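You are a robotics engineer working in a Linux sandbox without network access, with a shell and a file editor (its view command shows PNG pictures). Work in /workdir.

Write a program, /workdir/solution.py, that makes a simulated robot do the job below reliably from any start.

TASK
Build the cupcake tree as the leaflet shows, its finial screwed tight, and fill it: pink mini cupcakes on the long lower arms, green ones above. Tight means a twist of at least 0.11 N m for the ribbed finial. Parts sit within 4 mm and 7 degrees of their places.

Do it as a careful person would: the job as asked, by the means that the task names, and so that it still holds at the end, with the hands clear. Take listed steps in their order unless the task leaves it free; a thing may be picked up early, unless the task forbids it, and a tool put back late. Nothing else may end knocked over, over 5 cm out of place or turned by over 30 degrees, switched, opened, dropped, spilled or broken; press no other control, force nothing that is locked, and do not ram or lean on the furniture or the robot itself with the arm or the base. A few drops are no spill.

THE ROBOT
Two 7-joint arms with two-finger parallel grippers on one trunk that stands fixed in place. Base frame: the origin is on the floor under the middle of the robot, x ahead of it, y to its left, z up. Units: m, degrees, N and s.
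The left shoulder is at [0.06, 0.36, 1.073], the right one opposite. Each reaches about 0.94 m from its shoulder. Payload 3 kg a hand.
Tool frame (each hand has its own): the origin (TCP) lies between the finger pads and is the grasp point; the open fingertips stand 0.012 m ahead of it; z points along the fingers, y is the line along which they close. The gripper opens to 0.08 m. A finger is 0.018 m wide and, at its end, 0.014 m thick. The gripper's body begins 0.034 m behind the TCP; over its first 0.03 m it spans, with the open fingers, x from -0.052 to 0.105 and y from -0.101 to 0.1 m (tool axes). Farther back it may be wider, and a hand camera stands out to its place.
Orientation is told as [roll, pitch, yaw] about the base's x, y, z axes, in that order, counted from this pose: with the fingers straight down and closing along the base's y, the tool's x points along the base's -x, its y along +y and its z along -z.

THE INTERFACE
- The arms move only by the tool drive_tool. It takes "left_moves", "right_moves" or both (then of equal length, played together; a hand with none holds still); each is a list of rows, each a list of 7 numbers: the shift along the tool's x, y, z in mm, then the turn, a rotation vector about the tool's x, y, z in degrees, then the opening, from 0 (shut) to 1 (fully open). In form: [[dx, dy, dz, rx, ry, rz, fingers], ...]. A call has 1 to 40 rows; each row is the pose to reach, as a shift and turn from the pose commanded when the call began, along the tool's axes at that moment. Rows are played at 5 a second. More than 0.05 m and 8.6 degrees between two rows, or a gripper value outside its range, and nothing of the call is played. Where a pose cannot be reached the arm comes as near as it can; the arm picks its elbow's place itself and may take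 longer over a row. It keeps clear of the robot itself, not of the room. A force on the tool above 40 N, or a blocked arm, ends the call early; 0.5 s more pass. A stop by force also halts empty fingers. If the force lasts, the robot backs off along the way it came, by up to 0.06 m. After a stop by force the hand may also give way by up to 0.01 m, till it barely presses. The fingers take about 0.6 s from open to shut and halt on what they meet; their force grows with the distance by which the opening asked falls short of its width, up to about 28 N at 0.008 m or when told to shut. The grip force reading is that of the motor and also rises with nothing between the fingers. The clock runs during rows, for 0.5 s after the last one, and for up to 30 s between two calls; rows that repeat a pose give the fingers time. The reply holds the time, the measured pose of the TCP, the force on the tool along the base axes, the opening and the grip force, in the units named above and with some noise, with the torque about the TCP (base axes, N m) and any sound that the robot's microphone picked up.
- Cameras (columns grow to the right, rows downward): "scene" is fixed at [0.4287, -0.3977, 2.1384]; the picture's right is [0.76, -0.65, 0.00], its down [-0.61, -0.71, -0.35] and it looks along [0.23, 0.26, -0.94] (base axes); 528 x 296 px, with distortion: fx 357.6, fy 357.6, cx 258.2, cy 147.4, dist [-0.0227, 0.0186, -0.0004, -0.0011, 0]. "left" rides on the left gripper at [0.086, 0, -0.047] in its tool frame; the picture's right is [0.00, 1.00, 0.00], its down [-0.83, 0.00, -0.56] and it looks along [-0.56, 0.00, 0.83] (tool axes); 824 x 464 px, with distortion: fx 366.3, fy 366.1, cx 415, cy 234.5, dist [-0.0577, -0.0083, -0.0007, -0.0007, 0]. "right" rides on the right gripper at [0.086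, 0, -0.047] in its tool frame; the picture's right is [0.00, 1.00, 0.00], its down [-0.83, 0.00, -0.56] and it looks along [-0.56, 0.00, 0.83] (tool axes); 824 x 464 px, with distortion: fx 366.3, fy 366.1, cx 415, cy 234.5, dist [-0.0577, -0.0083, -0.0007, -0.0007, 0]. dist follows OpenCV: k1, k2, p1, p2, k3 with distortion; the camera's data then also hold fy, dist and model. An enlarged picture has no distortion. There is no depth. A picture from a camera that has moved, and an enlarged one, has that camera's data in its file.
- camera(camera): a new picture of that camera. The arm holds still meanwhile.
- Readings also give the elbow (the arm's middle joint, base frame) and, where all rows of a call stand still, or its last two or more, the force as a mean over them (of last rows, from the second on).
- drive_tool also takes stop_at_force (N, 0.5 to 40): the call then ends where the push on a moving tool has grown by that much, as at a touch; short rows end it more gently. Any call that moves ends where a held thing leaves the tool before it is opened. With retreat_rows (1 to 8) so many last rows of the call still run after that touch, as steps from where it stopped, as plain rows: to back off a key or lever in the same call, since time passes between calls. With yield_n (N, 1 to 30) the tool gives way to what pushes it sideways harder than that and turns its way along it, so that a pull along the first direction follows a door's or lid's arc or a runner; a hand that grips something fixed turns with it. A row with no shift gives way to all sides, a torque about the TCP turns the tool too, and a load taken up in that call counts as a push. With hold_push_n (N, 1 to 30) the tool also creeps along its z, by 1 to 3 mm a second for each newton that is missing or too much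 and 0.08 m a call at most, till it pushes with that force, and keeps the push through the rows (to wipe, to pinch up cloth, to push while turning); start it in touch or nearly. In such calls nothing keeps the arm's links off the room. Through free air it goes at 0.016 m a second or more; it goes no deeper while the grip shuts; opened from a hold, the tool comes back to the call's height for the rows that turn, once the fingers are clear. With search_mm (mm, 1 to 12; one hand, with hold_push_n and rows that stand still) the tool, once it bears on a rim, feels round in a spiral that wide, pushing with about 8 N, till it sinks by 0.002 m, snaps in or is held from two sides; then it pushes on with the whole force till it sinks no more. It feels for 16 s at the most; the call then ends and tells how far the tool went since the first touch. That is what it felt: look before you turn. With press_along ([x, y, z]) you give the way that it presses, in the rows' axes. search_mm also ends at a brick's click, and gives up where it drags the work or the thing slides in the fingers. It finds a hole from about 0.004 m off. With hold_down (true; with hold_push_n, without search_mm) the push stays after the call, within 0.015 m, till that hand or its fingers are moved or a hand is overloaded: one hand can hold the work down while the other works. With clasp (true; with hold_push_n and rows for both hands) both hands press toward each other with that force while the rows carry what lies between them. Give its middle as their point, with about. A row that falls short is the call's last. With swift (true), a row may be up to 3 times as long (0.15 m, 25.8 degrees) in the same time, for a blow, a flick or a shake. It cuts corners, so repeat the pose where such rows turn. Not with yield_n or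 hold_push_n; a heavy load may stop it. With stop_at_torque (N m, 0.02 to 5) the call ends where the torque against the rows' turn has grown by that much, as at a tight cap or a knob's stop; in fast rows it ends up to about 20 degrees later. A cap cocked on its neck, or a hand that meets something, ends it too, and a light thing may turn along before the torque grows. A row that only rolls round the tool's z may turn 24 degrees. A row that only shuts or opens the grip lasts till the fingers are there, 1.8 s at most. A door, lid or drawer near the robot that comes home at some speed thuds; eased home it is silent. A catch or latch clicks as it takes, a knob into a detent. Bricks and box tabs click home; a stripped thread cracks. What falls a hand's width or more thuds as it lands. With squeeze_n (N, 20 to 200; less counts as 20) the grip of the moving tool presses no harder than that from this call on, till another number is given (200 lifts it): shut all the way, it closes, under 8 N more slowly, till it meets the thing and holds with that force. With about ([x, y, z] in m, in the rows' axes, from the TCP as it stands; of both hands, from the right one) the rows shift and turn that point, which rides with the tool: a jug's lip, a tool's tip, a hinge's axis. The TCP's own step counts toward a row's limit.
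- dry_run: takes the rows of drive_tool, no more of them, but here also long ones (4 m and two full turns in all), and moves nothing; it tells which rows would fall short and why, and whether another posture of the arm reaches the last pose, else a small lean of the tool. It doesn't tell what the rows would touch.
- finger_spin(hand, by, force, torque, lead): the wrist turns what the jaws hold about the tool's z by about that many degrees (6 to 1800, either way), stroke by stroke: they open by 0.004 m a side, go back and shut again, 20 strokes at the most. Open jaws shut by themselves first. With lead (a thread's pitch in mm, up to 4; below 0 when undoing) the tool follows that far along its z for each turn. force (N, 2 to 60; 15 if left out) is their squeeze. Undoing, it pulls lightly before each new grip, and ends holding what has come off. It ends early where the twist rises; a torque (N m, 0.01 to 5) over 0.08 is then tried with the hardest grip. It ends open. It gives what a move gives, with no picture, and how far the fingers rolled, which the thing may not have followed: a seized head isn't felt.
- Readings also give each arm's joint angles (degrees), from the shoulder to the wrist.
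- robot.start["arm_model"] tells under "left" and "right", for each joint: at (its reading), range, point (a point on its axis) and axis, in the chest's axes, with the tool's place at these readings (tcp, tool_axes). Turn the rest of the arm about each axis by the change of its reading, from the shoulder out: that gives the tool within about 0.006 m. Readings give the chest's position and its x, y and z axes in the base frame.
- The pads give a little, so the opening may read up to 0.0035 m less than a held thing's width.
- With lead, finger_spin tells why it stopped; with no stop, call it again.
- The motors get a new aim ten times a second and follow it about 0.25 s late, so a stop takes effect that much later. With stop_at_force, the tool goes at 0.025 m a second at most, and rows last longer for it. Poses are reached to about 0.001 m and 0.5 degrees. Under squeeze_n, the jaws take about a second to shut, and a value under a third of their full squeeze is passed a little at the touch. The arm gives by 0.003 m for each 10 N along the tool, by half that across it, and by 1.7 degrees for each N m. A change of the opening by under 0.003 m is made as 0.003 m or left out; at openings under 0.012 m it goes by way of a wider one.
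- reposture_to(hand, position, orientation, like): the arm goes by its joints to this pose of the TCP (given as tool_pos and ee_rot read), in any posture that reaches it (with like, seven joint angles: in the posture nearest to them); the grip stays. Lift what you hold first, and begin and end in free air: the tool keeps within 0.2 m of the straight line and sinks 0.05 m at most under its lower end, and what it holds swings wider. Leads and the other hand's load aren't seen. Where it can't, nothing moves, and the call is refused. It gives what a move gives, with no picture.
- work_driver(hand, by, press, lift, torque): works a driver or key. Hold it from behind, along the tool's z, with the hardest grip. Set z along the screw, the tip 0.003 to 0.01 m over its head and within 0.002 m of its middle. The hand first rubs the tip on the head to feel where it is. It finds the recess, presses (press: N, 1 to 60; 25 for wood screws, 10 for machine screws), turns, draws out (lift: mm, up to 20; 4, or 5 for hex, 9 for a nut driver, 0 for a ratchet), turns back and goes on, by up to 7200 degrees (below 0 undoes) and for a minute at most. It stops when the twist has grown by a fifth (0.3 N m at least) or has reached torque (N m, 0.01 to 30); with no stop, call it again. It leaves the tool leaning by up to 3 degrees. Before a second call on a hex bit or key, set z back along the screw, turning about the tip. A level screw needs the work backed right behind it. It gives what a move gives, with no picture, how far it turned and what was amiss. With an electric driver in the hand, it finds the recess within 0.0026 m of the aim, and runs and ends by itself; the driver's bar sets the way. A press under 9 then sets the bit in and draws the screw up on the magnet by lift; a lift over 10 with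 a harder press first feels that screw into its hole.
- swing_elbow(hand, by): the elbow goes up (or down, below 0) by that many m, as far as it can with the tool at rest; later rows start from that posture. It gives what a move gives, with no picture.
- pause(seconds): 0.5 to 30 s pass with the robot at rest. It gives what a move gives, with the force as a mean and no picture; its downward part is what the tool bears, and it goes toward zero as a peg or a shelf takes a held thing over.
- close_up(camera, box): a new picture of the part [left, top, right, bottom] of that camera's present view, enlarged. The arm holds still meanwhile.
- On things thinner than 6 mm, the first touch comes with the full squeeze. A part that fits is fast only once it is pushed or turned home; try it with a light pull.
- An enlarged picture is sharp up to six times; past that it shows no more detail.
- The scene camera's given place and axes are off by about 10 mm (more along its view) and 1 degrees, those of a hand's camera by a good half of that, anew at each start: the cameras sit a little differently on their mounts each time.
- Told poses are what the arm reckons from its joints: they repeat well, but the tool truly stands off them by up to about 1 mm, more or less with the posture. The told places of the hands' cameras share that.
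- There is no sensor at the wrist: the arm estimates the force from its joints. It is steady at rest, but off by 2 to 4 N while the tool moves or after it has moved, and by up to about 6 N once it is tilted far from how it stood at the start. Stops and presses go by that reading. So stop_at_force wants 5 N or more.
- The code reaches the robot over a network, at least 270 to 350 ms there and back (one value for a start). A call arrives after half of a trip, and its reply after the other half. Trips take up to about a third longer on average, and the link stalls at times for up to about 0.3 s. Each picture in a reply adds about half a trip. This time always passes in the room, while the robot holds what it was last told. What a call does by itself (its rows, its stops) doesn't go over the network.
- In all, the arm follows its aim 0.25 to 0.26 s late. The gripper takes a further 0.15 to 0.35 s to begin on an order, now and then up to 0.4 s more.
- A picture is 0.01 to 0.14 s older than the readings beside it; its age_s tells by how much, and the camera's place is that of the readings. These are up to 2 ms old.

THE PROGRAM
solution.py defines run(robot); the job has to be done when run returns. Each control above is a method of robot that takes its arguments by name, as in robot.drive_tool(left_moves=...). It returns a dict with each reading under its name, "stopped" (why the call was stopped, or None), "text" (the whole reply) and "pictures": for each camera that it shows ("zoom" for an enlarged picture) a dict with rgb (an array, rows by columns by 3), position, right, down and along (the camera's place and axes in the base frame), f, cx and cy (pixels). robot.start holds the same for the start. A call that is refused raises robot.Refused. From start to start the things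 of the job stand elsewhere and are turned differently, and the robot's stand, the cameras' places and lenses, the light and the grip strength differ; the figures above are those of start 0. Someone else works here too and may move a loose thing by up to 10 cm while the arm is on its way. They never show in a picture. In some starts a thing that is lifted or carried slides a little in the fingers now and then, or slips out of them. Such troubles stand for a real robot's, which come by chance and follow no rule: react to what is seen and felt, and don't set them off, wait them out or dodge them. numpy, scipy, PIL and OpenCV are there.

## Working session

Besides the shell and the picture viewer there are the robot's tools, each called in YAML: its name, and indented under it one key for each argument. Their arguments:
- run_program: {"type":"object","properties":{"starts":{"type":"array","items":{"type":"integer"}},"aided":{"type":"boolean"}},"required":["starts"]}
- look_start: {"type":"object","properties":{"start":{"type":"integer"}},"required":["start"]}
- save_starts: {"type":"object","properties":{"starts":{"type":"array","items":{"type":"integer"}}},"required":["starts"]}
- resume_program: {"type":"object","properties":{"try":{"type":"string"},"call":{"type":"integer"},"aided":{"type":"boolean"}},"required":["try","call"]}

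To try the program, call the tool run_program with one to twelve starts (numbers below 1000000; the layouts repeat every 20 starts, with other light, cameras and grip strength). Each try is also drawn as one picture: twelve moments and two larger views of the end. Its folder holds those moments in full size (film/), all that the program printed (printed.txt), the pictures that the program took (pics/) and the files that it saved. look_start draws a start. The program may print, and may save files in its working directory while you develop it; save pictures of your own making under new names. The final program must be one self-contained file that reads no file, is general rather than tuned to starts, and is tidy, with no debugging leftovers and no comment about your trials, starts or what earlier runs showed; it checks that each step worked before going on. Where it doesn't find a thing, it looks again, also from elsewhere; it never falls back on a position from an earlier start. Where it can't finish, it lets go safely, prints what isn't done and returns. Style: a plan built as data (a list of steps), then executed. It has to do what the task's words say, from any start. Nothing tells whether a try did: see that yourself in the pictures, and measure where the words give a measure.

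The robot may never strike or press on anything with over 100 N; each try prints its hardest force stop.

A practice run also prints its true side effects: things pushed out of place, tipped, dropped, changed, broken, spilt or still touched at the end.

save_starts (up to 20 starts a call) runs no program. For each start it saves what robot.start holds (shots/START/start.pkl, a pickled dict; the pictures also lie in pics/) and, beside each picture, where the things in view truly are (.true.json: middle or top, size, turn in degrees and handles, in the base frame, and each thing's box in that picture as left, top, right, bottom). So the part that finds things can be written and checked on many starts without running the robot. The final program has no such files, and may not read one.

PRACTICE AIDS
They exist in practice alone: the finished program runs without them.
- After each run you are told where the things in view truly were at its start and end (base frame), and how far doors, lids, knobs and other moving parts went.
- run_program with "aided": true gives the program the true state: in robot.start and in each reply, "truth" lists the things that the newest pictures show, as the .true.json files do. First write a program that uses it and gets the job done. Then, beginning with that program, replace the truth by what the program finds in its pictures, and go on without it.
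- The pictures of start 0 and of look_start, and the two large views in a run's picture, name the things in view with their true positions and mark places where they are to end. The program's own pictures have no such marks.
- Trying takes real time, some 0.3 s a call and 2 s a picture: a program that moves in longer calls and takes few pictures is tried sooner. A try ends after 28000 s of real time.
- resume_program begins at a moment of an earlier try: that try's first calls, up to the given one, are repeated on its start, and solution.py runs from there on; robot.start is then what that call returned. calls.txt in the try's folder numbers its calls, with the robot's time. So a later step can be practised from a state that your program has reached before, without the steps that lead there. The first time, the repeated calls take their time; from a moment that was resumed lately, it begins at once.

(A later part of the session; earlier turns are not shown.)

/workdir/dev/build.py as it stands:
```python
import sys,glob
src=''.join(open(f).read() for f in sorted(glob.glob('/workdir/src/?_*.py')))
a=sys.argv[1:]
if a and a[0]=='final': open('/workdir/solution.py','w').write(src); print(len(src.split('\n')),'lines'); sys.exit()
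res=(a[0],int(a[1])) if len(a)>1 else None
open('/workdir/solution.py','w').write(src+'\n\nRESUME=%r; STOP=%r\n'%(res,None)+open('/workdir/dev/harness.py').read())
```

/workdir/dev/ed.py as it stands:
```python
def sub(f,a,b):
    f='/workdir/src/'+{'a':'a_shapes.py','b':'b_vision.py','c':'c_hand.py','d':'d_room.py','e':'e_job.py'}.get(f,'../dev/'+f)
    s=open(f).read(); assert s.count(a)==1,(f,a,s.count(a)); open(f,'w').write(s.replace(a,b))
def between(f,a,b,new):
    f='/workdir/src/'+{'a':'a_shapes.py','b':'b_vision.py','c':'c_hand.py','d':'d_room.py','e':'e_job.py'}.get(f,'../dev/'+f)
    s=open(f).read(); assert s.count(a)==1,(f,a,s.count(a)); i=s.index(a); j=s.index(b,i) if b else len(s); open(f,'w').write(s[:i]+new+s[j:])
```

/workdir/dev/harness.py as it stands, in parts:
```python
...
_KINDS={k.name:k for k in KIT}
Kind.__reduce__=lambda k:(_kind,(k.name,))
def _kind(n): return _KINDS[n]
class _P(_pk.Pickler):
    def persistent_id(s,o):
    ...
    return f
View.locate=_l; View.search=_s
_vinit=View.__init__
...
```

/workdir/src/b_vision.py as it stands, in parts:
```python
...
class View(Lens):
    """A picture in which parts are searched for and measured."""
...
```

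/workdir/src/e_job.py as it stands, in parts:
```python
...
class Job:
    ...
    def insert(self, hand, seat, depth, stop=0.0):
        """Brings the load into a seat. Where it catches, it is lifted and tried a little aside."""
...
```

```bash
cd /workdir/runs/022_start17; n=$(grep -n "== short arms" log.txt | head -1 | cut -d: -f1); tail -n +$n log.txt | cut -c1-330; tail -45 calls.txt | cut -c1-150
```

```text
== short arms call 164 t 341
  #167 hub e0.96 c1.00 moved [-0.2  0.   0.  -0.   0.  -0. ] err [-0.2   0.81 -0.48] yaw -0.6 (true tilt 0) 
  pick right short arm [653.83  51.13 780.02] yaw 1 lean -10
  #170 short arm e0.92 c1.00 moved [ 1.1  0.8 -0.  -0.   0.  -0.6] err [-0.09  0.41  0.35] yaw 0.0 (true tilt 0) 
  #172 feel 8 N False off [ 0.24  0.42 -0.34] F [-2.  -0.6  0.8] J7 56 model 34
  holds w 0.0071 f 34.3 J [ 16.  45.  24.  87. -32.  46.  53.]
  #176 short arm held e0.91 c0.71 moved [ 0.1  0.4 -0.5  0.   1.  -0.1] err [ 0.28  1.23 -0.41] yaw 0.3 (true tilt 1) 
  #178 drive_tool F [-0.1, -0.7, 1.4] w 0.0071 stopped in row 2 (right hand): the force on the tool changed by as much as was asked; the commanded pose now l
  #178 feel 6 N True off [0.  0.7 8.1] F [-0.1 -0.7  1.4] J7 16 model 4
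  #181 short arm e0.00 c0.00 moved [ 0.  0.  0.  0. -0.  0.] err [-0.42  0.43 -0.14] yaw -0.6 (true tilt 1) BAD
  #181 short arm e0.00 c0.00 moved [ 0.  0.  0.  0. -0.  0.] err [-0.42  0.43 -0.14] yaw -0.6 (true tilt 1) BAD
  #181 short arm e0.00 c0.00 moved [ 0.  0.  0. -0. -0. -0.] err [-3.19 -0.55  2.18] yaw -0.6 (true tilt 1) BAD
  #181 short arm e0.46 c1.00 moved [ -0.3  -2.6   8.4 -16.5   3.9  -0.7] err [-2.3  -9.19 17.35] yaw 5.6 (true tilt 1) 
  #181 short arm e0.58 c1.00 moved [ 1.9  0.2  2.8 -0.4  0.7  0.2] err [-7.03 -1.85 14.3 ] yaw -0.2 (true tilt 1) 
  #181 short arm e0.27 c0.76 moved [-1.  -1.8 14.2  6.2 -5.7  3.4] err [-1.16  0.01 26.63] yaw -2.8 (true tilt 1) BAD
== short arms call 180 t 370
  #184 hub e0.90 c0.95 moved [-1.2 -0.2  0.4  0.1  0.1  0.5] err [ 0.84  0.12 -0.03] yaw -0.0 (true tilt 0) 
  pick left short arm [653.23 267.91 779.6 ] yaw 180 lean 0
  #187 short arm e0.98 c1.00 moved [ 2.3 -0.3  0.2 -0.4  0.2 -0. ] err [ 0.42 -0.53  0.18] yaw -0.0 (true tilt 0) 
  #191 feel 8 N False off [ 0.2   0.44 -0.5 ] F [0.3 1.7 1.3] J7 -195 model -172
  #193 drive_tool F [-1.1, 1.5, -2.1] w 0.0 stopped in row 6 (left hand): the held thing left the tool; the commanded pose is now the measured one
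Setback: the left hand did not get where it should: stopped in row 6 (left hand): the held thing left the tool; the commanded pose is now the measured one
  #198 truth new: [('short cup arm', [0.686, 0.268, 0.785], 3.0, 26)]
  #200 pink cupcake e0.00 c0.61 moved [0. 0. 0. 0. 0. 0.] err [-1.44 -0.34 -0.32] yaw -0.9 (true tilt 0) BAD
  #200 pink cupcake e0.98 c1.00 moved [ 0.2  0.1 -0.3  0.1 -0.   0. ] err [-1.27 -0.51 -0.58] yaw -0.9 (true tilt 0) 
  #200 pink cupcake e0.00 c0.00 moved [ 0.  0. -0.  0.  0.  0.] err [-1.97  0.08  0.15] yaw -0.8 (true tilt 0) BAD
  #200 pink cupcake e0.73 c1.00 moved [-0.1  0.1 -0.2  0.2 -0.  -0.2] err [-1.81  0.05 -0.04] yaw -1.0 (true tilt 0) 
  #200 green cupcake e0.00 c0.00 moved [ 0. -0. -0.  0.  0.  0.] err [-1.93 -0.2   0.05] yaw 1.5 (true tilt 0) BAD
  #200 green cupcake e0.65 c1.00 moved [ 0.2 -0.3  0.  -0.1 -0.2 -0.2] err [-1.62 -0.37  0.07] yaw 1.3 (true tilt 0) 
  #200 finial e0.65 c0.61 moved [ 3.7  1.2  0.8 -0.1 -0.  -0. ]  
  #200 finial e0.72 c1.00 moved [ 0.5  0.2 -0.8 -0.2 -0.1  0. ]  
  #200 pink cupcake e0.00 c0.00 moved [ 0. -0.  0. -0. -0. -0.] err [-0.85 -1.47  1.13] yaw 0.8 (true tilt 0) BAD
  #200 pink cupcake e0.59 c1.00 moved [ 0.4 -0.3 -0.4  0.  -0.4  0.6] err [-0.94 -1.92  0.71] yaw 1.4 (true tilt 0) 
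  #200 green cupcake e0.00 c0.00 moved [-0. -0.  0. -0. -0.  0.] err [-2.67 -0.28  0.91] yaw -0.3 (true tilt 0) BAD
  #200 green cupcake e0.73 c1.00 moved [-0.3  0.2  0.3 -0.2  0.  -0.3] err [-3.06 -0.28  1.16] yaw -0.5 (true tilt 0) 
  #200 short arm e0.57 c1.00 moved [-5.3  2.  -0.1  0.   0.1  1.6] err [-0.92  1.07 -6.89] yaw -1.5 (true tilt 26) 
  #200 short arm e0.00 c0.00 moved [ 0.  0.  0.  0. -0. -0.] err [ 4.42 -0.53 -6.82] yaw -3.0 (true tilt 26) BAD
  #200 short arm e0.53 c1.00 moved [-0.7 -1.4  0.1 -0.2  0.5 -1.3] err [-3.17 -0.69  1.37] yaw -1.2 (true tilt 0) 
  #200 green cupcake e0.63 c0.61 moved [-0.5 -1.4  0.   0.   0.1  0. ] err [ 2.12 -1.73  0.26] yaw 1.4 (true tilt 0) 
  #200 green cupcake e0.57 c1.00 moved [ 0.2 -0.  -0.2 -0.3  0.2 -0. ] err [ 0.64 -1.44  0.06] yaw 1.3 (true tilt 0) 
  survey floor 0.7501 17 [('pin', 654, -272, 749, -76), ('pin', 653, -422, 750, -126), ('gre', 728, -347, 750, 17), ('fin', 798, -310, 750, -68), ('pin', 654, -349, 751, -64), ('gre', 727, -422, 751, 40), ('sho', 653, 160, 781, 0), ('gre', 731, -274, 750, 106), ('sho', 645, 269, 780, 2)]
== short arms call 199 t 411
  #203 hub e0.91 c0.95 moved [ 0.   0.  -0.1  0.  -0.1 -0. ] err [ 0.76  0.17 -0.12] yaw -0.0 (true tilt 0) 
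  pick left short arm [645.5  268.71 779.82] yaw -178 lean 0
  #206 short arm e0.80 c1.00 moved [-3.4 -1.8  0.4  0.1  0.4  2. ] err [-8.97 -0.45 -6.33] yaw 1.0 (true tilt 26) 
  #208 feel 8 N False off [-0.42 -0.1  -0.46] F [-0.6  1.1  2.2] J7 -194 model -167
  holds w 0.0076 f 33.9 J [-125.  -36.  132.  114.   37.   48. -190.]
  #213 truth new: [('short cup arm', [0.704, -0.019, 0.996], 140.0, 26)]
  #213 short arm held e0.50 c1.00 moved [ 0.1 -0.2 12.9 -0.1 -5.4 -0. ] err [ 8.04 -7.29  4.02] yaw -0.1 (true tilt 26) 
  #213 short arm held e0.56 c1.00 moved [ 1.  -0.1 15.5 -0.1  3.3 -0. ] err [ 6.93 -6.24  9.91] yaw -0.1 (true tilt 26) 
  #213 short arm held e0.65 c1.00 moved [-18.4   0.2  14.8  -0.3 -25.6   0.2] err [-0.38  0.01 -0.04] yaw 0.1 (true tilt 26) 
Setback: the left hand did not get where it should: out of reach
  #216 short arm held e0.00 c0.00 moved [ 0. -0.  0. -0. -0.  0.] err [1.31 0.21 1.26] yaw -0.4 (true tilt 1) BAD
  #216 short arm held e0.00 c0.00 moved [ 0. -0.  0. -0. -0.  0.] err [1.31 0.21 1.26] yaw -0.4 (true tilt 1) BAD
  #216 short arm held e0.00 c0.00 moved [ 0. -0.  0. -0. -0.  0.] err [1.31 0.21 1.26] yaw -0.4 (true tilt 1) BAD
  #217 feel 6 N False off [-0.41 -1.2  22.87] F [-0.1 -0.2 -0.1] J7 -210 model -166
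Setback: the left hand did not get where it should: out of reach
  #222 truth new: [('short cup arm', [0.673, 0.266, 0.777], 3.0, 11)]
  #224 pink cupcake e0.00 c0.61 moved [ 0.  0.  0. -0. -0.  0.] err [-1.44 -0.34 -0.32] yaw -0.9 (true tilt 0) BAD
  #224 pink cupcake e0.92 c1.00 moved [ 0.2  0.2 -0.2  0.1 -0.   0. ] err [-1.2  -0.5  -0.54] yaw -0.9 (true tilt 0) 
  #224 pink cupcake e0.00 c0.00 moved [ 0.  0. -0.  0.  0.  0.] err [-1.97  0.08  0.15] yaw -0.8 (true tilt 0) BAD
  #224 pink cupcake e0.79 c1.00 moved [ 0.   0.1 -0.   0.1 -0.  -0.2] err [-1.87 -0.    0.14] yaw -1.0 (true tilt 0) 
  #224 green cupcake e0.00 c0.00 moved [ 0. -0. -0.  0.  0.  0.] err [-1.93 -0.2   0.05] yaw 1.5 (true tilt 0) BAD
  #224 green cupcake e0.45 c1.00 moved [ 1.6 -2.9  0.2 -0.3 -0.2 -0.1] err [ 0.47 -2.5   0.22] yaw 1.4 (true tilt 0) 
  #224 finial e0.70 c0.61 moved [ 4.   1.7  0.9 -0.1 -0.   0. ]  
  #224 finial e0.74 c1.00 moved [ 0.6  0.2 -0.7 -0.1 -0.1  0. ]  
  #224 pink cupcake e0.00 c0.00 moved [ 0. -0.  0. -0. -0. -0.] err [-0.85 -1.47  1.13] yaw 0.8 (true tilt 0) BAD
  #224 pink cupcake e0.56 c1.00 moved [ 0.5 -0.1 -0.5  0.1 -0.4  0.7] err [-0.69 -1.98  0.59] yaw 1.5 (true tilt 0) 
  #224 green cupcake e0.00 c0.00 moved [-0. -0.  0. -0. -0.  0.] err [-2.67 -0.28  0.91] yaw -0.3 (true tilt 0) BAD
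  #224 green cupcake e0.71 c1.00 moved [-0.2  0.1  0.2 -0.2  0.1 -0.2] err [-2.86 -0.32  1.14] yaw -0.4 (true tilt 0) 
  #224 short arm e0.00 c0.00 moved [ 0.  0. -0.  0.  0. -0.] err [-2.25  0.44  1.15] yaw 0.1 (true tilt 0) BAD
  #224 short arm e0.00 c0.00 moved [ 0.  0. -0.  0.  0. -0.] err [-2.25  0.44  1.15] yaw 0.1 (true tilt 0) BAD
  #224 green cupcake e0.62 c0.61 moved [-1.8 -1.5  0.3  0.1  0.1  0. ] err [ 2.66 -2.94  0.55] yaw 1.4 (true tilt 0) 
  #224 green cupcake e0.56 c1.00 moved [ 0.1 -0.1 -0.4 -0.3  0.2 -0.4] err [ 0.77 -1.48 -0.18] yaw 1.0 (true tilt 0) 
  #224 short arm e0.00 c0.00 moved [-0. -0. -0.  0.  0.  0.] err [4.03 1.55 1.67] yaw 1.0 (true tilt 11) BAD
  #224 short arm e0.00 c0.00 moved [-0. -0. -0.  0.  0.  0.] err [4.03 1.55 1.67] yaw 1.0 (true tilt 11) BAD
  #228 short arm e0.00 c0.00 moved [ 0.  0. -0.  0.  0. -0.] err [-2.25  0.44  1.15] yaw 0.1 (true tilt 0) BAD
  #228 short arm e0.00 c0.00 moved [ 0.  0. -0.  0.  0. -0.] err [-2.25  0.44  1.15] yaw 0.1 (true tilt 0) BAD
  #228 short arm e0.00 c0.00 moved [-0. -0. -0.  0.  0.  0.] err [4.03 1.55 1.67] yaw 1.0 (true tilt 11) BAD
  #228 short arm e0.00 c0.00 moved [-0. -0. -0.  0.  0.  0.] err [4.03 1.55 1.67] yaw 1.0 (true tilt 11) BAD
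  #232 short arm e0.00 c0.00 moved [ 0.  0. -0.  0.  0. -0.] err [-2.25  0.44  1.15] yaw 0.1 (true tilt 0) BAD
  #232 short arm e0.00 c0.00 moved [ 0.  0. -0.  0.  0. -0.] err [-2.25  0.44  1.15] yaw 0.1 (true tilt 0) BAD
  #232 short arm e0.00 c0.00 moved [-0. -0. -0.  0.  0.  0.] err [4.03 1.55 1.67] yaw 1.0 (true tilt 11) BAD
  #232 short arm e0.00 c0.00 moved [-0. -0. -0.  0.  0.  0.] err [4.03 1.55 1.67] yaw 1.0 (true tilt 11) BAD
  #236 short arm e0.00 c0.00 moved [ 0.  0. -0.  0.  0. -0.] err [-2.25  0.44  1.15] yaw 0.1 (true tilt 0) BAD
  #236 short arm e0.00 c0.00 moved [ 0.  0. -0.  0.  0. -0.] err [-2.25  0.44  1.15] yaw 0.1 (true tilt 0) BAD
  #236 short arm e0.00 c0.00 moved [-0. -0. -0.  0.  0.  0.] err [4.03 1.55 1.67] yaw 1.0 (true tilt 11) BAD
  #236 short arm e0.00 c0.00 moved [-0. -0. -0.  0.  0.  0.] err [4.03 1.55 1.67] yaw 1.0 (true tilt 11) BAD
  survey floor 0.7501 16 [('pin', 654, -272, 749, -76), ('pin', 653, -422, 750, -126), ('gre', 728, -347, 750, 17), ('fin', 798, -310, 750, -68), ('pin', 654, -349, 751, -64), ('gre', 727, -422, 751, 40), ('gre', 731, -274, 750, 106), ('sho', 727, 165, 777, -175)]
  #239 short arm e0.00 c0.00 moved [ 0.  0.  0. -0.  0. -0.] err [-95.12  17.25   0.12] yaw 120.0 (true tilt 1) BAD
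  #239 short arm e0.00 c0.00 moved [ 0.  0.  0. -0.  0. -0.] err [-95.12  17.25   0.12] yaw 120.0 (true tilt 1) BAD
  #239 short arm e0.00 c0.00 moved [ 0.  0.  0. -0.  0.  0.] err [-92.88  15.41   2.41] yaw 120.0 (true tilt 1) BAD
  #239 short arm e0.00 c0.00 moved [-0.  0.  0. -0.  0. -0.] err [-89.64  12.69   7.33] yaw 120.0 (true tilt 1) BAD
  #239 short arm e0.00 c0.00 moved [ 0.  0.  0. -0. -0.  0.] err [-87.4   10.81  13.13] yaw 120.0 (true tilt 1) BAD
  #239 short arm e0.00 c0.00 moved [ 0. -0. -0.  0. -0.  0.] err [-86.31   9.89  19.46] yaw 120.0 (true tilt 1) BAD
  #241 short arm e0.00 c0.00 moved [ 0.  0.  0. -0.  0. -0.] err [-95.12  17.25   0.12] yaw 120.0 (true tilt 1) BAD
  #241 short arm e0.00 c0.00 moved [ 0.  0.  0. -0.  0. -0.] err [-95.12  17.25   0.12] yaw 120.0 (true tilt 1) BAD
  #241 short arm e0.00 c0.00 moved [ 0.  0.  0. -0.  0.  0.] err [-92.88  15.41   2.41] yaw 120.0 (true tilt 1) BAD
  #241 short arm e0.00 c0.00 moved [-0.  0.  0. -0.  0. -0.] err [-89.64  12.69   7.33] yaw 120.0 (true tilt 1) BAD
  #241 short arm e0.00 c0.00 moved [ 0.  0.  0. -0. -0.  0.] err [-87.4   10.81  13.13] yaw 120.0 (true tilt 1) BAD
  #241 short arm e0.00 c0.00 moved [ 0. -0. -0.  0. -0.  0.] err [-86.31   9.89  19.46] yaw 120.0 (true tilt 1) BAD
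  #243 short arm e0.00 c0.00 moved [ 0. -0.  0.  0.  0. -0.] err [-61.97 -73.91   0.27] yaw -120.0 (true tilt 1) BAD
  #243 short arm e0.00 c0.00 moved [ 0. -0.  0.  0.  0. -0.] err [-61.97 -73.91   0.27] yaw -120.0 (true tilt 1) BAD
  #243 short arm e0.00 c0.00 moved [-0. -0.  0. -0. -0. -0.] err [-61.46 -71.     2.6 ] yaw -120.0 (true tilt 1) BAD
  #243 short arm e0.00 c0.00 moved [ 0.  0.  0. -0. -0. -0.] err [-60.72 -66.83   7.52] yaw -120.0 (true tilt 1) BAD
  #243 short arm e0.00 c0.00 moved [-0.  0.  0. -0.  0.  0.] err [-60.22 -63.96  13.32] yaw -120.0 (true tilt 1) BAD
  #243 short arm e0.00 c0.00 moved [-0. -0.  0. -0. -0.  0.] err [-59.97 -62.55  19.65] yaw -120.0 (true tilt 1) BAD
  #245 short arm e0.00 c0.00 moved [ 0. -0.  0.  0.  0. -0.] err [-61.97 -73.91   0.27] yaw -120.0 (true tilt 1) BAD
  #245 short arm e0.00 c0.00 moved [ 0. -0.  0.  0.  0. -0.] err [-61.97 -73.91   0.27] yaw -120.0 (true tilt 1) BAD
  #245 short arm e0.00 c0.00 moved [-0. -0.  0. -0. -0. -0.] err [-61.46 -71.     2.6 ] yaw -120.0 (true tilt 1) BAD
  #245 short arm e0.00 c0.00 moved [ 0.  0.  0. -0. -0. -0.] err [-60.72 -66.83   7.52] yaw -120.0 (true tilt 1) BAD
  #245 short arm e0.00 c0.00 moved [-0.  0.  0. -0.  0.  0.] err [-60.22 -63.96  13.32] yaw -120.0 (true tilt 1) BAD
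  #245 short arm e0.00 c0.00 moved [-0. -0.  0. -0. -0.  0.] err [-59.97 -62.55  19.65] yaw -120.0 (true tilt 1) BAD
Setback: a short arm is not to be found
  #249 pink cupcake e0.97 c1.00 moved [ 0.2  0.2 -0.4  0.   0.   0. ] err [-1.18 -0.5  -0.67] yaw -0.9 (true tilt 0) 
  #249 pink cupcake e0.74 c1.00 moved [-0.2  0.2 -0.1  0.2 -0.1 -0.2] err [-1.69  0.12  0.09] yaw -1.1 (true tilt 0) 
  #249 green cupcake e0.66 c1.00 moved [ 0.3 -0.1  0.  -0.1 -0.1 -0.2] err [-1.65 -0.19  0.07] yaw 1.4 (true tilt 0) 
  #249 finial e0.75 c1.00 moved [ 0.2  0.3 -0.8  0.   0.   0. ]  
  #249 pink cupcake e0.56 c1.00 moved [ 0.5 -0.3 -0.5  0.  -0.4  0.6] err [-0.84 -2.07  0.66] yaw 1.4 (true tilt 0) 
  #249 green cupcake e0.74 c1.00 moved [-0.3  0.3  0.3 -0.2  0.1 -0.3] err [-3.1  -0.2   1.19] yaw -0.5 (true tilt 0) 
  #249 green cupcake e0.59 c1.00 moved [ 0.1 -0.1 -0.4 -0.3  0.2 -0.3] err [ 0.78 -1.53 -0.17] yaw 1.0 (true tilt 0) 
  #249 short arm e0.00 c0.00 moved [ 0.  0.  0.  0. -0. -0.] err [ 3.06  2.39 -9.54] yaw -175.4 (true tilt 0) BAD
  #249 short arm e0.00 c0.00 moved [ 0.  0.  0.  0. -0. -0.] err [ 3.06  2.39 -9.54] yaw -175.4 (true tilt 0) BAD
  #253 short arm e0.00 c0.00 moved [ 0.  0.  0.  0. -0. -0.] err [ 3.06  2.39 -9.54] yaw -175.4 (true tilt 0) BAD
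  #253 short arm e0.00 c0.00 moved [ 0.  0.  0.  0. -0. -0.] err [ 3.06  2.39 -9.54] yaw -175.4 (true tilt 0) BAD
  #257 short arm e0.00 c0.00 moved [ 0.  0.  0.  0. -0. -0.] err [ 3.06  2.39 -9.54] yaw -175.4 (true tilt 0) BAD
  #257 short arm e0.00 c0.00 moved [ 0.  0.  0.  0. -0. -0.] err [ 3.06  2.39 -9.54] yaw -175.4 (true tilt 0) BAD
  #261 short arm e0.00 c0.00 moved [ 0.  0.  0.  0. -0. -0.] err [ 3.06  2.39 -9.54] yaw -175.4 (true tilt 0) BAD
  #261 short arm e0.00 c0.00 moved [ 0.  0.  0.  0. -0. -0.] err [ 3.06  2.39 -9.54] yaw -175.4 (true tilt 0) BAD
  survey floor 0.7501 16 [('pin', 654, -272, 749, -76), ('pin', 653, -422, 750, -126), ('gre', 728, -347, 750, 17), ('fin', 798, -310, 750, -68), ('pin', 654, -349, 751, -64), ('gre', 727, -422, 751, 40), ('gre', 731, -274, 750, 106), ('sho', 657, 161, 777, 1)]
  #264 short arm e0.00 c0.00 moved [ 0.  0.  0. -0.  0. -0.] err [-95.12  17.25   0.12] yaw 120.0 (true tilt 1) BAD
  #264 short arm e0.00 c0.00 moved [ 0.  0.  0. -0.  0. -0.] err [-95.12  17.25   0.12] yaw 120.0 (true tilt 1) BAD
  #264 short arm e0.00 c0.00 moved [ 0.  0.  0. -0.  0.  0.] err [-92.88  15.41   2.41] yaw 120.0 (true tilt 1) BAD
  #264 short arm e0.00 c0.00 moved [-0.  0.  0. -0.  0. -0.] err [-89.64  12.69   7.33] yaw 120.0 (true tilt 1) BAD
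  #264 short arm e0.00 c0.00 moved [ 0.  0.  0. -0. -0.  0.] err [-87.4   10.81  13.13] yaw 120.0 (true tilt 1) BAD
  #264 short arm e0.00 c0.00 moved [ 0. -0. -0.  0. -0.  0.] err [-86.31   9.89  19.46] yaw 120.0 (true tilt 1) BAD
  #266 short arm e0.00 c0.00 moved [ 0.  0.  0. -0.  0. -0.] err [-95.12  17.25   0.12] yaw 120.0 (true tilt 1) BAD
  #266 short arm e0.00 c0.00 moved [ 0.  0.  0. -0.  0. -0.] err [-95.12  17.25   0.12] yaw 120.0 (true tilt 1) BAD
  #266 short arm e0.00 c0.00 moved [ 0.  0.  0. -0.  0.  0.] err [-92.88  15.41   2.41] yaw 120.0 (true tilt 1) BAD
  #266 short arm e0.00 c0.00 moved [-0.  0.  0. -0.  0. -0.] err [-89.64  12.69   7.33] yaw 120.0 (true tilt 1) BAD
  #266 short arm e0.00 c0.00 moved [ 0.  0.  0. -0. -0.  0.] err [-87.4   10.81  13.13] yaw 120.0 (true tilt 1) BAD
  #266 short arm e0.00 c0.00 moved [ 0. -0. -0.  0. -0.  0.] err [-86.31   9.89  19.46] yaw 120.0 (true tilt 1) BAD
  #268 short arm e0.00 c0.00 moved [ 0. -0.  0.  0.  0. -0.] err [-61.97 -73.91   0.27] yaw -120.0 (true tilt 1) BAD
  #268 short arm e0.00 c0.00 moved [ 0. -0.  0.  0.  0. -0.] err [-61.97 -73.91   0.27] yaw -120.0 (true tilt 1) BAD
  #268 short arm e0.00 c0.00 moved [-0. -0.  0. -0. -0. -0.] err [-61.46 -71.     2.6 ] yaw -120.0 (true tilt 1) BAD
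  #268 short arm e0.00 c0.00 moved [ 0.  0.  0. -0. -0. -0.] err [-60.72 -66.83   7.52] yaw -120.0 (true tilt 1) BAD
  #268 short arm e0.00 c0.00 moved [-0.  0.  0. -0.  0.  0.] err [-60.22 -63.96  13.32] yaw -120.0 (true tilt 1) BAD
  #268 short arm e0.00 c0.00 moved [-0. -0.  0. -0. -0.  0.] err [-59.97 -62.55  19.65] yaw -120.0 (true tilt 1) BAD
  #270 short arm e0.00 c0.00 moved [ 0. -0.  0.  0.  0. -0.] err [-61.97 -73.91   0.27] yaw -120.0 (true tilt 1) BAD
  #270 short arm e0.00 c0.00 moved [ 0. -0.  0.  0.  0. -0.] err [-61.97 -73.91   0.27] yaw -120.0 (true tilt 1) BAD
  #270 short arm e0.00 c0.00 moved [-0. -0.  0. -0. -0. -0.] err [-61.46 -71.     2.6 ] yaw -120.0 (true tilt 1) BAD
  #270 short arm e0.00 c0.00 moved [ 0.  0.  0. -0. -0. -0.] err [-60.72 -66.83   7.52] yaw -120.0 (true tilt 1) BAD
  #270 short arm e0.00 c0.00 moved [-0.  0.  0. -0.  0.  0.] err [-60.22 -63.96  13.32] yaw -120.0 (true tilt 1) BAD
  #270 short arm e0.00 c0.00 moved [-0. -0.  0. -0. -0.  0.] err [-59.97 -62.55  19.65] yaw -120.0 (true tilt 1) BAD
Setback: a short arm is not to be found
Not done: short arms, finial, pink cupcakes, green cupcakes
227 470.1 s drive_tool
228 470.5 s camera
229 473.0 s drive_tool
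230 473.4 s camera
231 475.8 s drive_tool
232 476.1 s camera
233 478.8 s drive_tool
234 479.1 s camera
235 481.5 s drive_tool
236 481.8 s camera
237 484.7 s drive_tool
238 487.6 s drive_tool
239 487.9 s close_up
240 490.0 s drive_tool
241 490.4 s close_up
242 492.5 s drive_tool
243 492.9 s close_up
244 495.2 s drive_tool
245 495.5 s close_up
246 498.3 s drive_tool
247 498.6 s camera
248 501.6 s drive_tool
249 502.0 s camera
250 505.1 s drive_tool
251 505.5 s camera
252 507.6 s drive_tool
253 507.9 s camera
254 510.4 s drive_tool
255 510.8 s camera
256 513.2 s drive_tool
257 513.6 s camera
258 516.1 s drive_tool
259 516.5 s camera
260 518.8 s drive_tool
261 519.2 s camera
262 522.2 s drive_tool
263 525.1 s drive_tool
264 525.4 s close_up
265 527.5 s drive_tool
266 528.0 s close_up
267 530.2 s drive_tool
268 530.5 s close_up
269 532.7 s drive_tool
270 533.1 s close_up
271 536.9 s drive_tool
```

View /workdir/runs/022_start17/film.png

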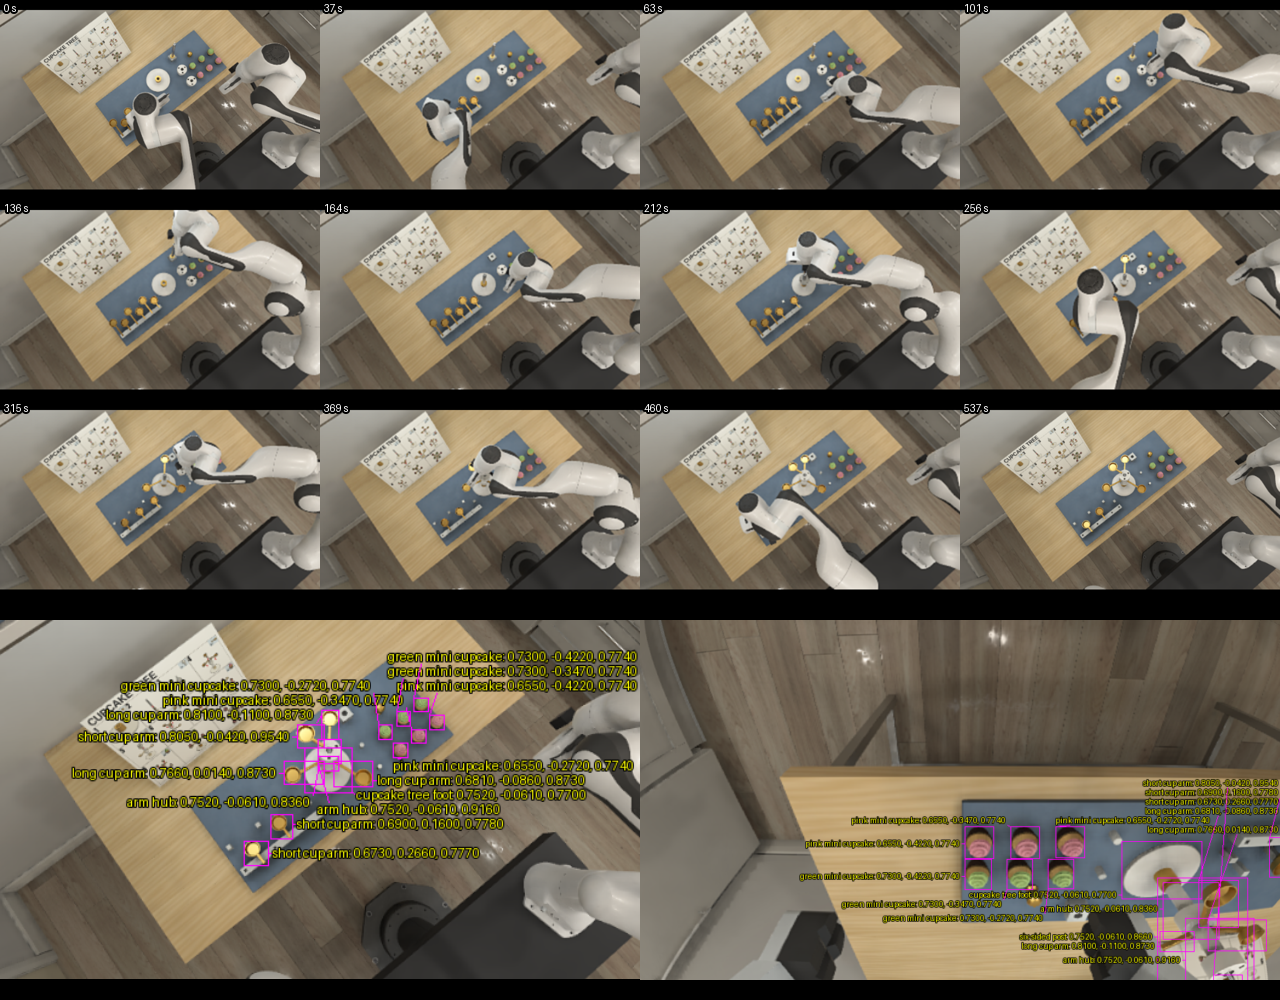

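```bash
cd /workdir; cat > /tmp/e1.py <<'E'
import sys; sys.path.insert(0,'/workdir/dev')
from ed import *
sub('harness.py','''Kind.__reduce__=lambda k:(_kind,(k.name,))
def _kind(n): return _KINDS[n]
''','')
sub('harness.py','''View.locate=_l; View.search=_s''','''_shows=View.shows
def _sh(s,*a,**k):
    _quiet[0]+=1
    try: return _shows(s,*a,**k)
    finally: _quiet[0]-=1
View.locate=_l; View.search=_s; View.shows=_sh''')
E
python3 /tmp/e1.py; grep -n "^==\|Setback\|truth new\|pick " runs/022_start18/log.txt | cut -c1-200 | sed -n '14,60p'; python3 dev/build.py 022_start17 180
```

```text
101:Setback: the left hand did not get where it should: stopped in row 4 (left hand): the held thing left the tool; the commanded pose is now the measured one
123:== long arms call 147 t 310
126:  pick left long arm [654.68 212.56 780.98] yaw -180 lean -5
138:== upper hub call 164 t 343
141:  pick right hub [ 742.74 -189.97  750.19] yaw 80 lean 0
149:== short arms call 182 t 379
151:  pick right short arm [654.26  50.2  780.07] yaw -1 lean -10
170:== short arms call 200 t 410
172:  pick right short arm [768.12 -54.67 982.  ] yaw 18 lean -30
180:== short arms call 205 t 416
181:Setback: no hand has room to place a short arm
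198:== short arms call 218 t 437
199:Setback: no hand has room to place a short arm
249:== short arms call 240 t 472
251:  pick left short arm [653.53 265.98 779.78] yaw -180 lean 0
252:  #248 truth new: [('ribbed finial', [0.8, -0.31, 0.768], -90.0, 0)]
261:  #262 truth new: [('short cup arm', [0.718, -0.034, 0.985], 141.0, 7)]
265:Setback: the short arm does not sit in the left hand as it should
266:  #265 truth new: [('short cup arm', [0.678, 0.267, 0.816], 0.0, 8)]
272:  #271 truth new: [('short cup arm', [0.673, 0.267, 0.777], 1.0, 11)]
291:== short arms call 272 t 537
293:  pick left short arm [646.25 268.56 779.85] yaw 173 lean 0
298:Setback: the left hand did not get hold of the short arm
317:== short arms call 289 t 573
319:  pick left short arm [646.7  267.49 781.22] yaw -176 lean 0
335:== short arms call 311 t 616
337:  pick right short arm [652.9  158.61 781.02] yaw 180 lean 0
344:Setback: the short arm does not sit in the right hand as it should
358:== short arms call 335 t 672
360:  pick right short arm [655.39 160.81 780.3 ] yaw 178 lean 0
372:Setback: the short arm does not sit in the right hand as it should
378:  #358 truth new: [('short cup arm', [0.69, 0.159, 0.785], -2.0, 26)]
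389:== short arms call 359 t 728
391:  pick right short arm [653.67 160.77 780.75] yaw 178 lean 0
399:== short arms call 364 t 741
401:  pick right short arm [662.63 160.42 802.52] yaw 178 lean 10
405:  #379 truth new: [('short cup arm', [0.744, -0.113, 0.977], -99.0, 22)]
411:Setback: the right hand did not get where it should: out of reach
422:== short arms call 388 t 787
423:Setback: no hand has room to place a short arm
440:== short arms call 388 t 787
441:Setback: no hand has room to place a short arm
```

resume_program:
  try: "022_start17"
  call: 180
  aided: true

```text
start 17: the program ran to its end; ended at 701 s after 165 calls; force stops 0; side effects: none; picture: runs/023_start17/film.png
truly, at the start (base frame, m): cupcake tree foot middle [0.795, -0.05, 0.77], turned -60.0 degrees; six-sided post middle [0.855, -0.21, 0.858], turned -90.0 degrees; arm hub middle [0.655, -0.19, 0.79], turned -90.0 degrees; long cup arm middle [0.71, 0.322, 0.778], turned 0.0 degrees; pink mini cupcake middle [0.655, -0.272, 0.774], turned -90.0 degrees; long cup arm middle [0.71, 0.214, 0.778], turned 0.0 degrees; pink mini cupcake middle [0.655, -0.347, 0.774], turned -90.0 degrees; long cup arm middle [0.71, 0.106, 0.778], turned 0.0 degrees; pink mini cupcake middle [0.655, -0.422, 0.774], turned -90.0 degrees; arm hub middle [0.743, -0.19, 0.79], turned -90.0 degrees; short cup arm middle [0.69, 0.268, 0.778], turned 0.0 degrees; green mini cupcake middle [0.73, -0.272, 0.774], turned -90.0 degrees; short cup arm middle [0.69, 0.16, 0.778], turned 0.0 degrees; green mini cupcake middle [0.73, -0.347, 0.774], turned -90.0 degrees; short cup arm middle [0.69, 0.052, 0.778], turned 0.0 degrees; green mini cupcake middle [0.73, -0.422, 0.774], turned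 -90.0 degrees
truly, at the end (base frame, m): cupcake tree foot middle [0.752, -0.061, 0.77], turned -40.0 degrees; six-sided post middle [0.752, -0.061, 0.866], turned -100.0 degrees; arm hub middle [0.752, -0.061, 0.836], turned -40.0 degrees; long cup arm middle [0.766, 0.014, 0.873], turned 80.0 degrees; pink mini cupcake middle [0.655, -0.272, 0.774], turned -90.0 degrees; long cup arm middle [0.681, -0.086, 0.873], turned -160.0 degrees; pink mini cupcake middle [0.655, -0.347, 0.774], turned -90.0 degrees; long cup arm middle [0.81, -0.11, 0.873], turned -40.0 degrees; pink mini cupcake middle [0.655, -0.422, 0.774], turned -90.0 degrees; arm hub middle [0.752, -0.061, 0.916], turned -100.0 degrees; short cup arm middle [0.709, -0.025, 0.954], turned 140.0 degrees; green mini cupcake middle [0.73, -0.272, 0.774], turned -90.0 degrees; short cup arm middle [0.743, -0.116, 0.954], turned -100.0 degrees; green mini cupcake middle [0.73, -0.347, 0.774], turned -90.0 degrees; short cup arm middle [0.805, -0.042, 0.954], turned 20.0 degrees; green mini cupcake middle [0.73, -0.422, 0.774], turned -90.0 degrees
Setback: the left hand did not get where it should: out of reach
Setback: there is no free way for the right hand
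Setback: there is no free way for the right hand
Setback: there is no free way for the right hand
Setback: a finial is not where it should be
Setback: a pink cupcake has been moved
Not done: finial, pink cupcakes, green cupcakes
calls 345 time 701.1 cpu 29 wall 926
```

```bash
cd /workdir/runs/023_start17; cut -c1-260 log.txt | head -120
```

```text
== short arms call 180 t 0
  #183 truth new: [('cupcake tree foot', [0.752, -0.061, 0.77], -40.0, 0), ('pink mini cupcake', [0.655, -0.272, 0.774], -90.0, 0), ('pink mini cupcake', [0.655, -0.347, 0.774], -90.0, 0), ('pink mini cupcake', [0.655, -0.422, 0.774], -90.0, 0), ('short cup ar
  #183 hub e0.89 c0.96 moved [-1.1 -0.1  0.2  0.1  0.1  0.5] err [ 0.69  0.1  -0.27] yaw -0.0 (true tilt 0) 
  pick left short arm [653.23 267.91 779.6 ] yaw 180 lean 0
  #186 short arm e0.97 c1.00 moved [ 2.4 -0.2  0.7  0.  -0.   0.4] err [ 0.67 -0.35  0.6 ] yaw 0.3 (true tilt 0) 
  #188 feel 8 N False off [-0.09  0.72 -0.23] F [-0.4 -0.2 -0.3] J7 -194 model -171
  holds w 0.0067 f 34.2 J [-134.  -34.  140.  112.   30.   45. -190.]
  #193 truth new: [('short cup arm', [0.719, -0.033, 0.963], 141.0, 47)]
  #193 short arm held e0.34 c0.60 moved [-0.4 -0.3 -9.  -0.1 -6.8  0. ] err [-7.86  7.04 16.12] yaw -1.1 (true tilt 47) BAD
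  #193 short arm held e0.36 c0.64 moved [-1.7 -0.2 -7.9 -0.1 -6.  -0.1] err [-8.96  8.11 17.42] yaw -1.3 (true tilt 47) 
  #193 short arm held e0.96 c1.00 moved [ -7.4  -0.2 -16.9  -0.4 -47.5   0.3] err [-0.47  0.47 -0.07] yaw -0.9 (true tilt 47) 
Setback: the left hand did not get where it should: out of reach
  #197 truth new: [('short cup arm', [0.688, 0.268, 0.817], 0.0, 4)]
  #197 short arm held e0.96 c1.00 moved [-0.1  0.  -1.2  0.1 -4.2 -0.2] err [1.2  0.15 0.24] yaw -0.0 (true tilt 4) 
  #201 drive_tool F [1.2, -0.3, 2.4] w 0.0067 stopped in row 3 (left hand): the force on the tool changed by as much as was asked; the commanded pose now li
  #201 feel 6 N True off [ 0.01 -0.12  8.2 ] F [ 1.2 -0.3  2.4] J7 -59 model -171
  survey floor 0.7501 17 [('pin', 654, -272, 749, -76), ('pin', 653, -422, 750, -126), ('gre', 728, -347, 750, 17), ('fin', 798, -310, 750, -68), ('pin', 654, -349, 751, -64), ('gre', 727, -422, 751, 40), ('sho', 656, 267, 780, 0), ('sho', 653, 160, 781, 0), (
== short arms call 207 t 434
  #211 hub e0.89 c0.96 moved [-0.3  0.1 -0.1  0.  -0.  -0. ] err [ 0.81 -0.1  -0.38] yaw -0.1 (true tilt 0) 
  pick left short arm [655.67 267.44 780.26] yaw -180 lean 0
  #214 short arm e0.96 c1.00 moved [-0.  -0.1  0.2 -0.1 -0.   0.1] err [0.66 0.48 0.77] yaw 0.4 (true tilt 0) 
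  #217 feel 8 N False off [ 0.33 -0.3   0.11] F [-1.2  1.8  1.9] J7 -131 model -171
  holds w 0.0069 f 34.4 J [ -53.   63.   74.  108.  -68.   68. -133.]
  #222 short arm held e0.79 c1.00 moved [ 0.  -0.1 -0.2  0.  -0.3  0.1] err [0.31 0.27 0.05] yaw 0.0 (true tilt 1) 
  #222 short arm held e0.79 c1.00 moved [ 0.  -0.1 -0.2  0.  -0.3  0.1] err [0.31 0.27 0.05] yaw 0.0 (true tilt 1) 
  #222 short arm held e0.79 c1.00 moved [ 0.  -0.  -0.2  0.  -0.3  0.2] err [0.34 0.3  0.05] yaw 0.2 (true tilt 1) 
  #226 drive_tool F [-0.7, -0.1, 0.9] w 0.0069 stopped in row 2 (left hand): the force on the tool changed by as much as was asked; the commanded pose now li
  #226 feel 6 N True off [-0.22  0.17  7.98] F [-0.7 -0.1  0.9] J7 6 model -9
  #229 short arm e0.94 c1.00 moved [ 1.3 -0.4 -0.  -0.3  0.4 -0.9] err [-0.72 -0.06 -0.06] yaw -1.0 (true tilt 1) 
== short arms call 228 t 476
  #232 hub e0.84 c0.92 moved [ 1.5  0.1  0.  -0.1 -0.1 -0.4] err [-0.44  0.85 -0.34] yaw -0.5 (true tilt 0) 
  pick right short arm [652.75 160.4  780.84] yaw -180 lean 10
  #235 truth new: [('ribbed finial', [0.8, -0.31, 0.768], -90.0, 0)]
  #235 short arm e0.99 c1.00 moved [ 1.6 -0.4 -0.7 -0.  -0.5 -0.2] err [-0.5   0.05  0.3 ] yaw -0.2 (true tilt 0) 
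  #239 feel 8 N False off [ 0.77 -0.51  0.48] F [-0.8  0.2  1.1] J7 -119 model -139
  holds w 0.0071 f 34.2 J [  21.   63.   38.   60.  -46.   62. -120.]
  #244 short arm held e0.86 c1.00 moved [ 0.   0.5  0.5 -0.1 -0.7 -0.3] err [-1.12 -0.01 -0.3 ] yaw -0.5 (true tilt 1) 
  #247 drive_tool F [-0.7, -0.7, 1.3] w 0.0071 stopped in row 2 (right hand): the force on the tool changed by as much as was asked; the commanded pose now l
  #247 feel 6 N True off [0.55 0.1  7.91] F [-0.7 -0.7  1.3] J7 -46 model -59
  #250 short arm e0.96 c1.00 moved [ 0.4  0.6 -0.4  0.1  0.8  0.3] err [-1.01  0.54 -0.22] yaw -0.2 (true tilt 1) 
== finial call 249 t 517
  #252 hub e0.77 c0.84 moved [ 0.1 -0.1 -0.2 -0.2  0.   0.1] err [-0.39  1.02 -0.54] yaw -0.3 (true tilt 0) 
  #252 hub e0.76 c0.84 moved [ 0.1  0.  -0.1 -0.  -0.2  1.6] err [-0.6   1.01 -0.41] yaw 1.1 (true tilt 0) 
  pick right finial [ 797.89 -310.47  749.62] yaw 22 lean 0
  #255 finial e0.63 c1.00 moved [ 0.5 -2.2 -0.7  0.5  0.   0. ] err [-0.25  0.8  -1.1 ] yaw 6.7 (true tilt 0) 
  #255 finial e0.62 c1.00 moved [ 0.5 -2.4 -0.9  0.5  0.1  0. ] err [-0.13  0.86 -1.31] yaw 6.7 (true tilt 0) 
  #255 finial e0.60 c1.00 moved [ 0.5 -2.  -0.5  0.1  0.  -1.8] err [-0.43  0.72 -0.86] yaw 4.9 (true tilt 0) 
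  #257 feel 8 N False off [0.62 0.17 1.09] F [-1.7  0.8  1.6] J7 -10 model -18
  holds w 0.0285 f 33.8 J [ -7.  53.  15.  75. -15.  54. -11.]
Setback: there is no free way for the right hand
  #261 finial held e0.65 c0.92 moved [ 0.1  0.1  0.3  0.   0.8 -0. ] err [ 0.41  1.02 -0.62] yaw 6.6 (true tilt 0) 
  #261 finial held e0.65 c0.92 moved [ 0.3  0.1  0.2 -0.   0.9 -0. ] err [ 0.55  1.09 -0.74] yaw 6.6 (true tilt 0) 
  #261 finial held e0.41 c0.92 moved [-12.2   0.2  -5.7  -0.1 -36.2  -0.1] err [-5.27 -1.15 -5.09] yaw 6.6 (true tilt 0) 
  #265 drive_tool F [0.1, 0.1, 1.2] w 0.0285 stopped in row 3 (right hand): the force on the tool changed by as much as was asked; the commanded pose now l
  #265 feel 6 N True off [-0.05  0.66  7.86] F [0.1 0.1 1.2] J7 -10 model -17
  survey floor 0.7501 17 [('pin', 654, -272, 749, -76), ('pin', 653, -422, 750, -126), ('gre', 728, -347, 750, 17), ('fin', 800, -309, 749, 112), ('pin', 654, -349, 751, -64), ('gre', 727, -422, 751, 40), ('gre', 731, -274, 750, 106)]
== finial call 270 t 553
  #274 hub e0.75 c0.84 moved [-0.3 -0.1 -0.1  0.  -0.  -0. ] err [-0.07  0.87 -0.61] yaw -0.3 (true tilt 0) 
  #274 hub e0.73 c0.84 moved [-0.4 -0.1  0.   0.1 -0.2  1.5] err [-0.22  0.85 -0.5 ] yaw 1.2 (true tilt 0) 
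  pick right finial [ 799.61 -309.27  748.9 ] yaw 22 lean 0
  #277 finial e0.59 c1.00 moved [ 0.6 -0.4 -0.2 -0.   0.1  0. ]  
  #277 finial e0.60 c1.00 moved [ 0.6 -0.4 -0.2 -0.   0.1  0. ]  
  #277 finial e0.58 c1.00 moved [ 0.6 -0.4 -0.2  0.   0.1  0. ]  
  #279 feel 8 N False off [0.59 0.64 0.2 ] F [-0.9 -0.1  2.3] J7 -10 model -18
  holds w 0.0283 f 33.8 J [ -7.  53.  15.  75. -15.  54. -10.]
Setback: there is no free way for the right hand
  #283 finial held e0.68 c0.87 moved [-0.   0.3  0.6 -0.1  1.2 -0. ]  
  #283 finial held e0.68 c0.87 moved [-0.1  0.3  0.6 -0.1  1.2 -0. ]  
  #283 finial held e0.38 c0.95 moved [ -0.4   0.3 -16.4  -0.9 -36.4  -0.7]  
  #285 drive_tool F [-1.4, 0.2, 1.5] w 0.0283 stopped in row 3 (right hand): the force on the tool changed by as much as was asked; the commanded pose now l
  #285 feel 6 N True off [-0.3   0.38  8.76] F [-1.4  0.2  1.5] J7 -10 model -18
  survey floor 0.7501 17 [('pin', 654, -272, 749, -76), ('pin', 653, -422, 750, -126), ('gre', 728, -347, 750, 17), ('fin', 800, -309, 749, 112), ('pin', 654, -349, 751, -64), ('gre', 727, -422, 751, 40), ('gre', 731, -274, 750, 106)]
== finial call 290 t 591
  #294 hub e0.78 c0.84 moved [ 0.2 -0.  -0.2 -0.1  0.1  0. ] err [-0.14  1.05 -0.76] yaw -0.3 (true tilt 0) 
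  #294 hub e0.72 c0.84 moved [ 0.2  0.  -0.1  0.  -0.   1.6] err [-0.26  1.01 -0.68] yaw 1.3 (true tilt 0) 
  pick right finial [ 799.77 -308.59  748.69] yaw 22 lean 0
  #297 finial e0.64 c1.00 moved [ 0.7 -0.2 -0.3  0.1 -0.2 -0. ]  
  #297 finial e0.65 c1.00 moved [ 0.7 -0.3 -0.3  0.2 -0.3 -0. ]  
  #297 finial e0.62 c1.00 moved [ 0.7 -0.2 -0.2  0.  -0.1 -0. ]  
  #299 feel 8 N False off [ 0.21 -0.66  0.48] F [-0.8  0.5  2.3] J7 -9 model -18
  holds w 0.0285 f 34.0 J [ -7.  53.  16.  75. -16.  55. -10.]
Setback: there is no free way for the right hand
  #303 finial held e0.72 c0.86 moved [-0.  -0.4  1.1 -0.1  1.7  0. ]  
  #303 finial held e0.72 c0.86 moved [-0.1 -0.4  1.2 -0.1  1.6  0. ]  
  #303 finial held e0.37 c0.95 moved [ -4.9  -0.8 -12.4  -0.5 -37.7  -0.4]  
  #305 drive_tool F [-0.5, 0.0, 0.7] w 0.0283 stopped in row 3 (right hand): the force on the tool changed by as much as was asked; the commanded pose now l
  #305 feel 6 N True off [0.78 0.3  9.08] F [-0.5  0.   0.7] J7 -10 model -17
  survey floor 0.7501 17 [('pin', 654, -272, 749, -76), ('pin', 653, -422, 750, -126), ('gre', 728, -347, 750, 17), ('fin', 800, -308, 748, 112), ('pin', 654, -349, 751, -64), ('gre', 727, -422, 751, 40), ('gre', 731, -274, 750, 106)]
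== finial call 310 t 629
  #314 hub e0.74 c0.84 moved [-0.1  0.2 -0.   0.1 -0.1  0.8] err [-0.3   0.85 -0.76] yaw 0.5 (true tilt 0) 
  #314 hub e0.74 c0.84 moved [-0.1  0.2  0.   0.1 -0.2  1.1] err [-0.36  0.82 -0.72] yaw 0.8 (true tilt 0) 
  pick right finial [ 799.66 -307.82  748.41] yaw 22 lean 0
  #317 finial e0.01 c0.03 moved [ 0.2  0.3 -0.  -0.   0.   0. ]  BAD
  #317 finial e0.03 c0.03 moved [ 2.1 -7.5  0.7  0.   0.  -0. ]  BAD
  #317 finial e0.00 c0.03 moved [ 0.1 -0.3  0.   0.   0.  -0. ]  BAD
  #318 finial e0.01 c0.03 moved [ 0.   0.3 -0.  -0.   0.   0. ]  BAD
  #318 finial e0.03 c0.03 moved [ 0.9 -7.9  0.8  0.   0.  -0. ]  BAD
  #318 finial e0.01 c0.03 moved [ 0.6 -0.1  0.  -0.   0.   0. ]  BAD
  #320 finial e0.01 c0.03 moved [ 0.3 -0.2  0.  -0.   0.  -0. ]  BAD
  #320 finial e0.01 c0.03 moved [ 1.1 -0.5  0.1 -0.   0.  -0. ]  BAD
  #320 finial e0.01 c0.03 moved [ 0.8 -0.5  0.  -0.   0.  -0. ]  BAD
Setback: a finial is not where it should be
  survey floor 0.7501 17 [('pin', 654, -272, 749, -76), ('pin', 653, -422, 750, -126), ('gre', 728, -347, 750, 17), ('pin', 654, -349, 751, -64), ('gre', 727, -422, 751, 40), ('gre', 731, -274, 750, 106), ('fin', 860, -272, 751, 123)]
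== finial call 323 t 656
  pick right finial [ 859.63 -271.89  750.55] yaw 18 lean -10
  #328 finial e0.50 c1.00 moved [ 0.3 -2.1 -0.2  0.4 -0.   0. ]  
  #328 finial e0.53 c0.97 moved [ 0.  -2.9 -1.6 -0.2 -0.1 -0. ]  
  #328 finial e0.46 c1.00 moved [ 0.3 -1.9 -0.1  0.  -0.   1.2]  
  #330 feel 8 N False off [ 0.01  0.78 -0.26] F [-0.3 -0.1  2.5] J7 -5 model -11
  holds w 0.0285 f 34.3 J [ -4.  62.  17.  61. -17.  49.  -5.]
  #334 finial held e0.86 c0.87 moved [ 0.2  0.4 -0.7  0.   1.  -0. ]  
  #338 drive_tool F [-1.7, 0.3, 0.6] w 0.0283 stopped in row 3 (right hand): the force on the tool changed by as much as was asked; the commanded pose now l
  #338 feel 6 N True off [-0.31 -0.88  7.42] F [-1.7  0.3  0.6] J7 -4 model -14
== finial call 340 t 688
  #342 hub e0.75 c0.84 moved [ 0.  -0.1  0.1  0.   0.1 -0.8] err [-0.21  0.94 -0.67] yaw -0.3 (true tilt 0) 
  #342 hub e0.75 c0.84 moved [ 0.  -0.1  0.2  0.1 -0.2  0.6] err [-0.4   0.92 -0.53] yaw 1.1 (true tilt 0) 
  pick right finial [ 797.89 -310.47  750.06] yaw 18 lean 0
Setback: a pink cupcake has been moved
Not done: finial, pink cupcakes, green cupcakes
```

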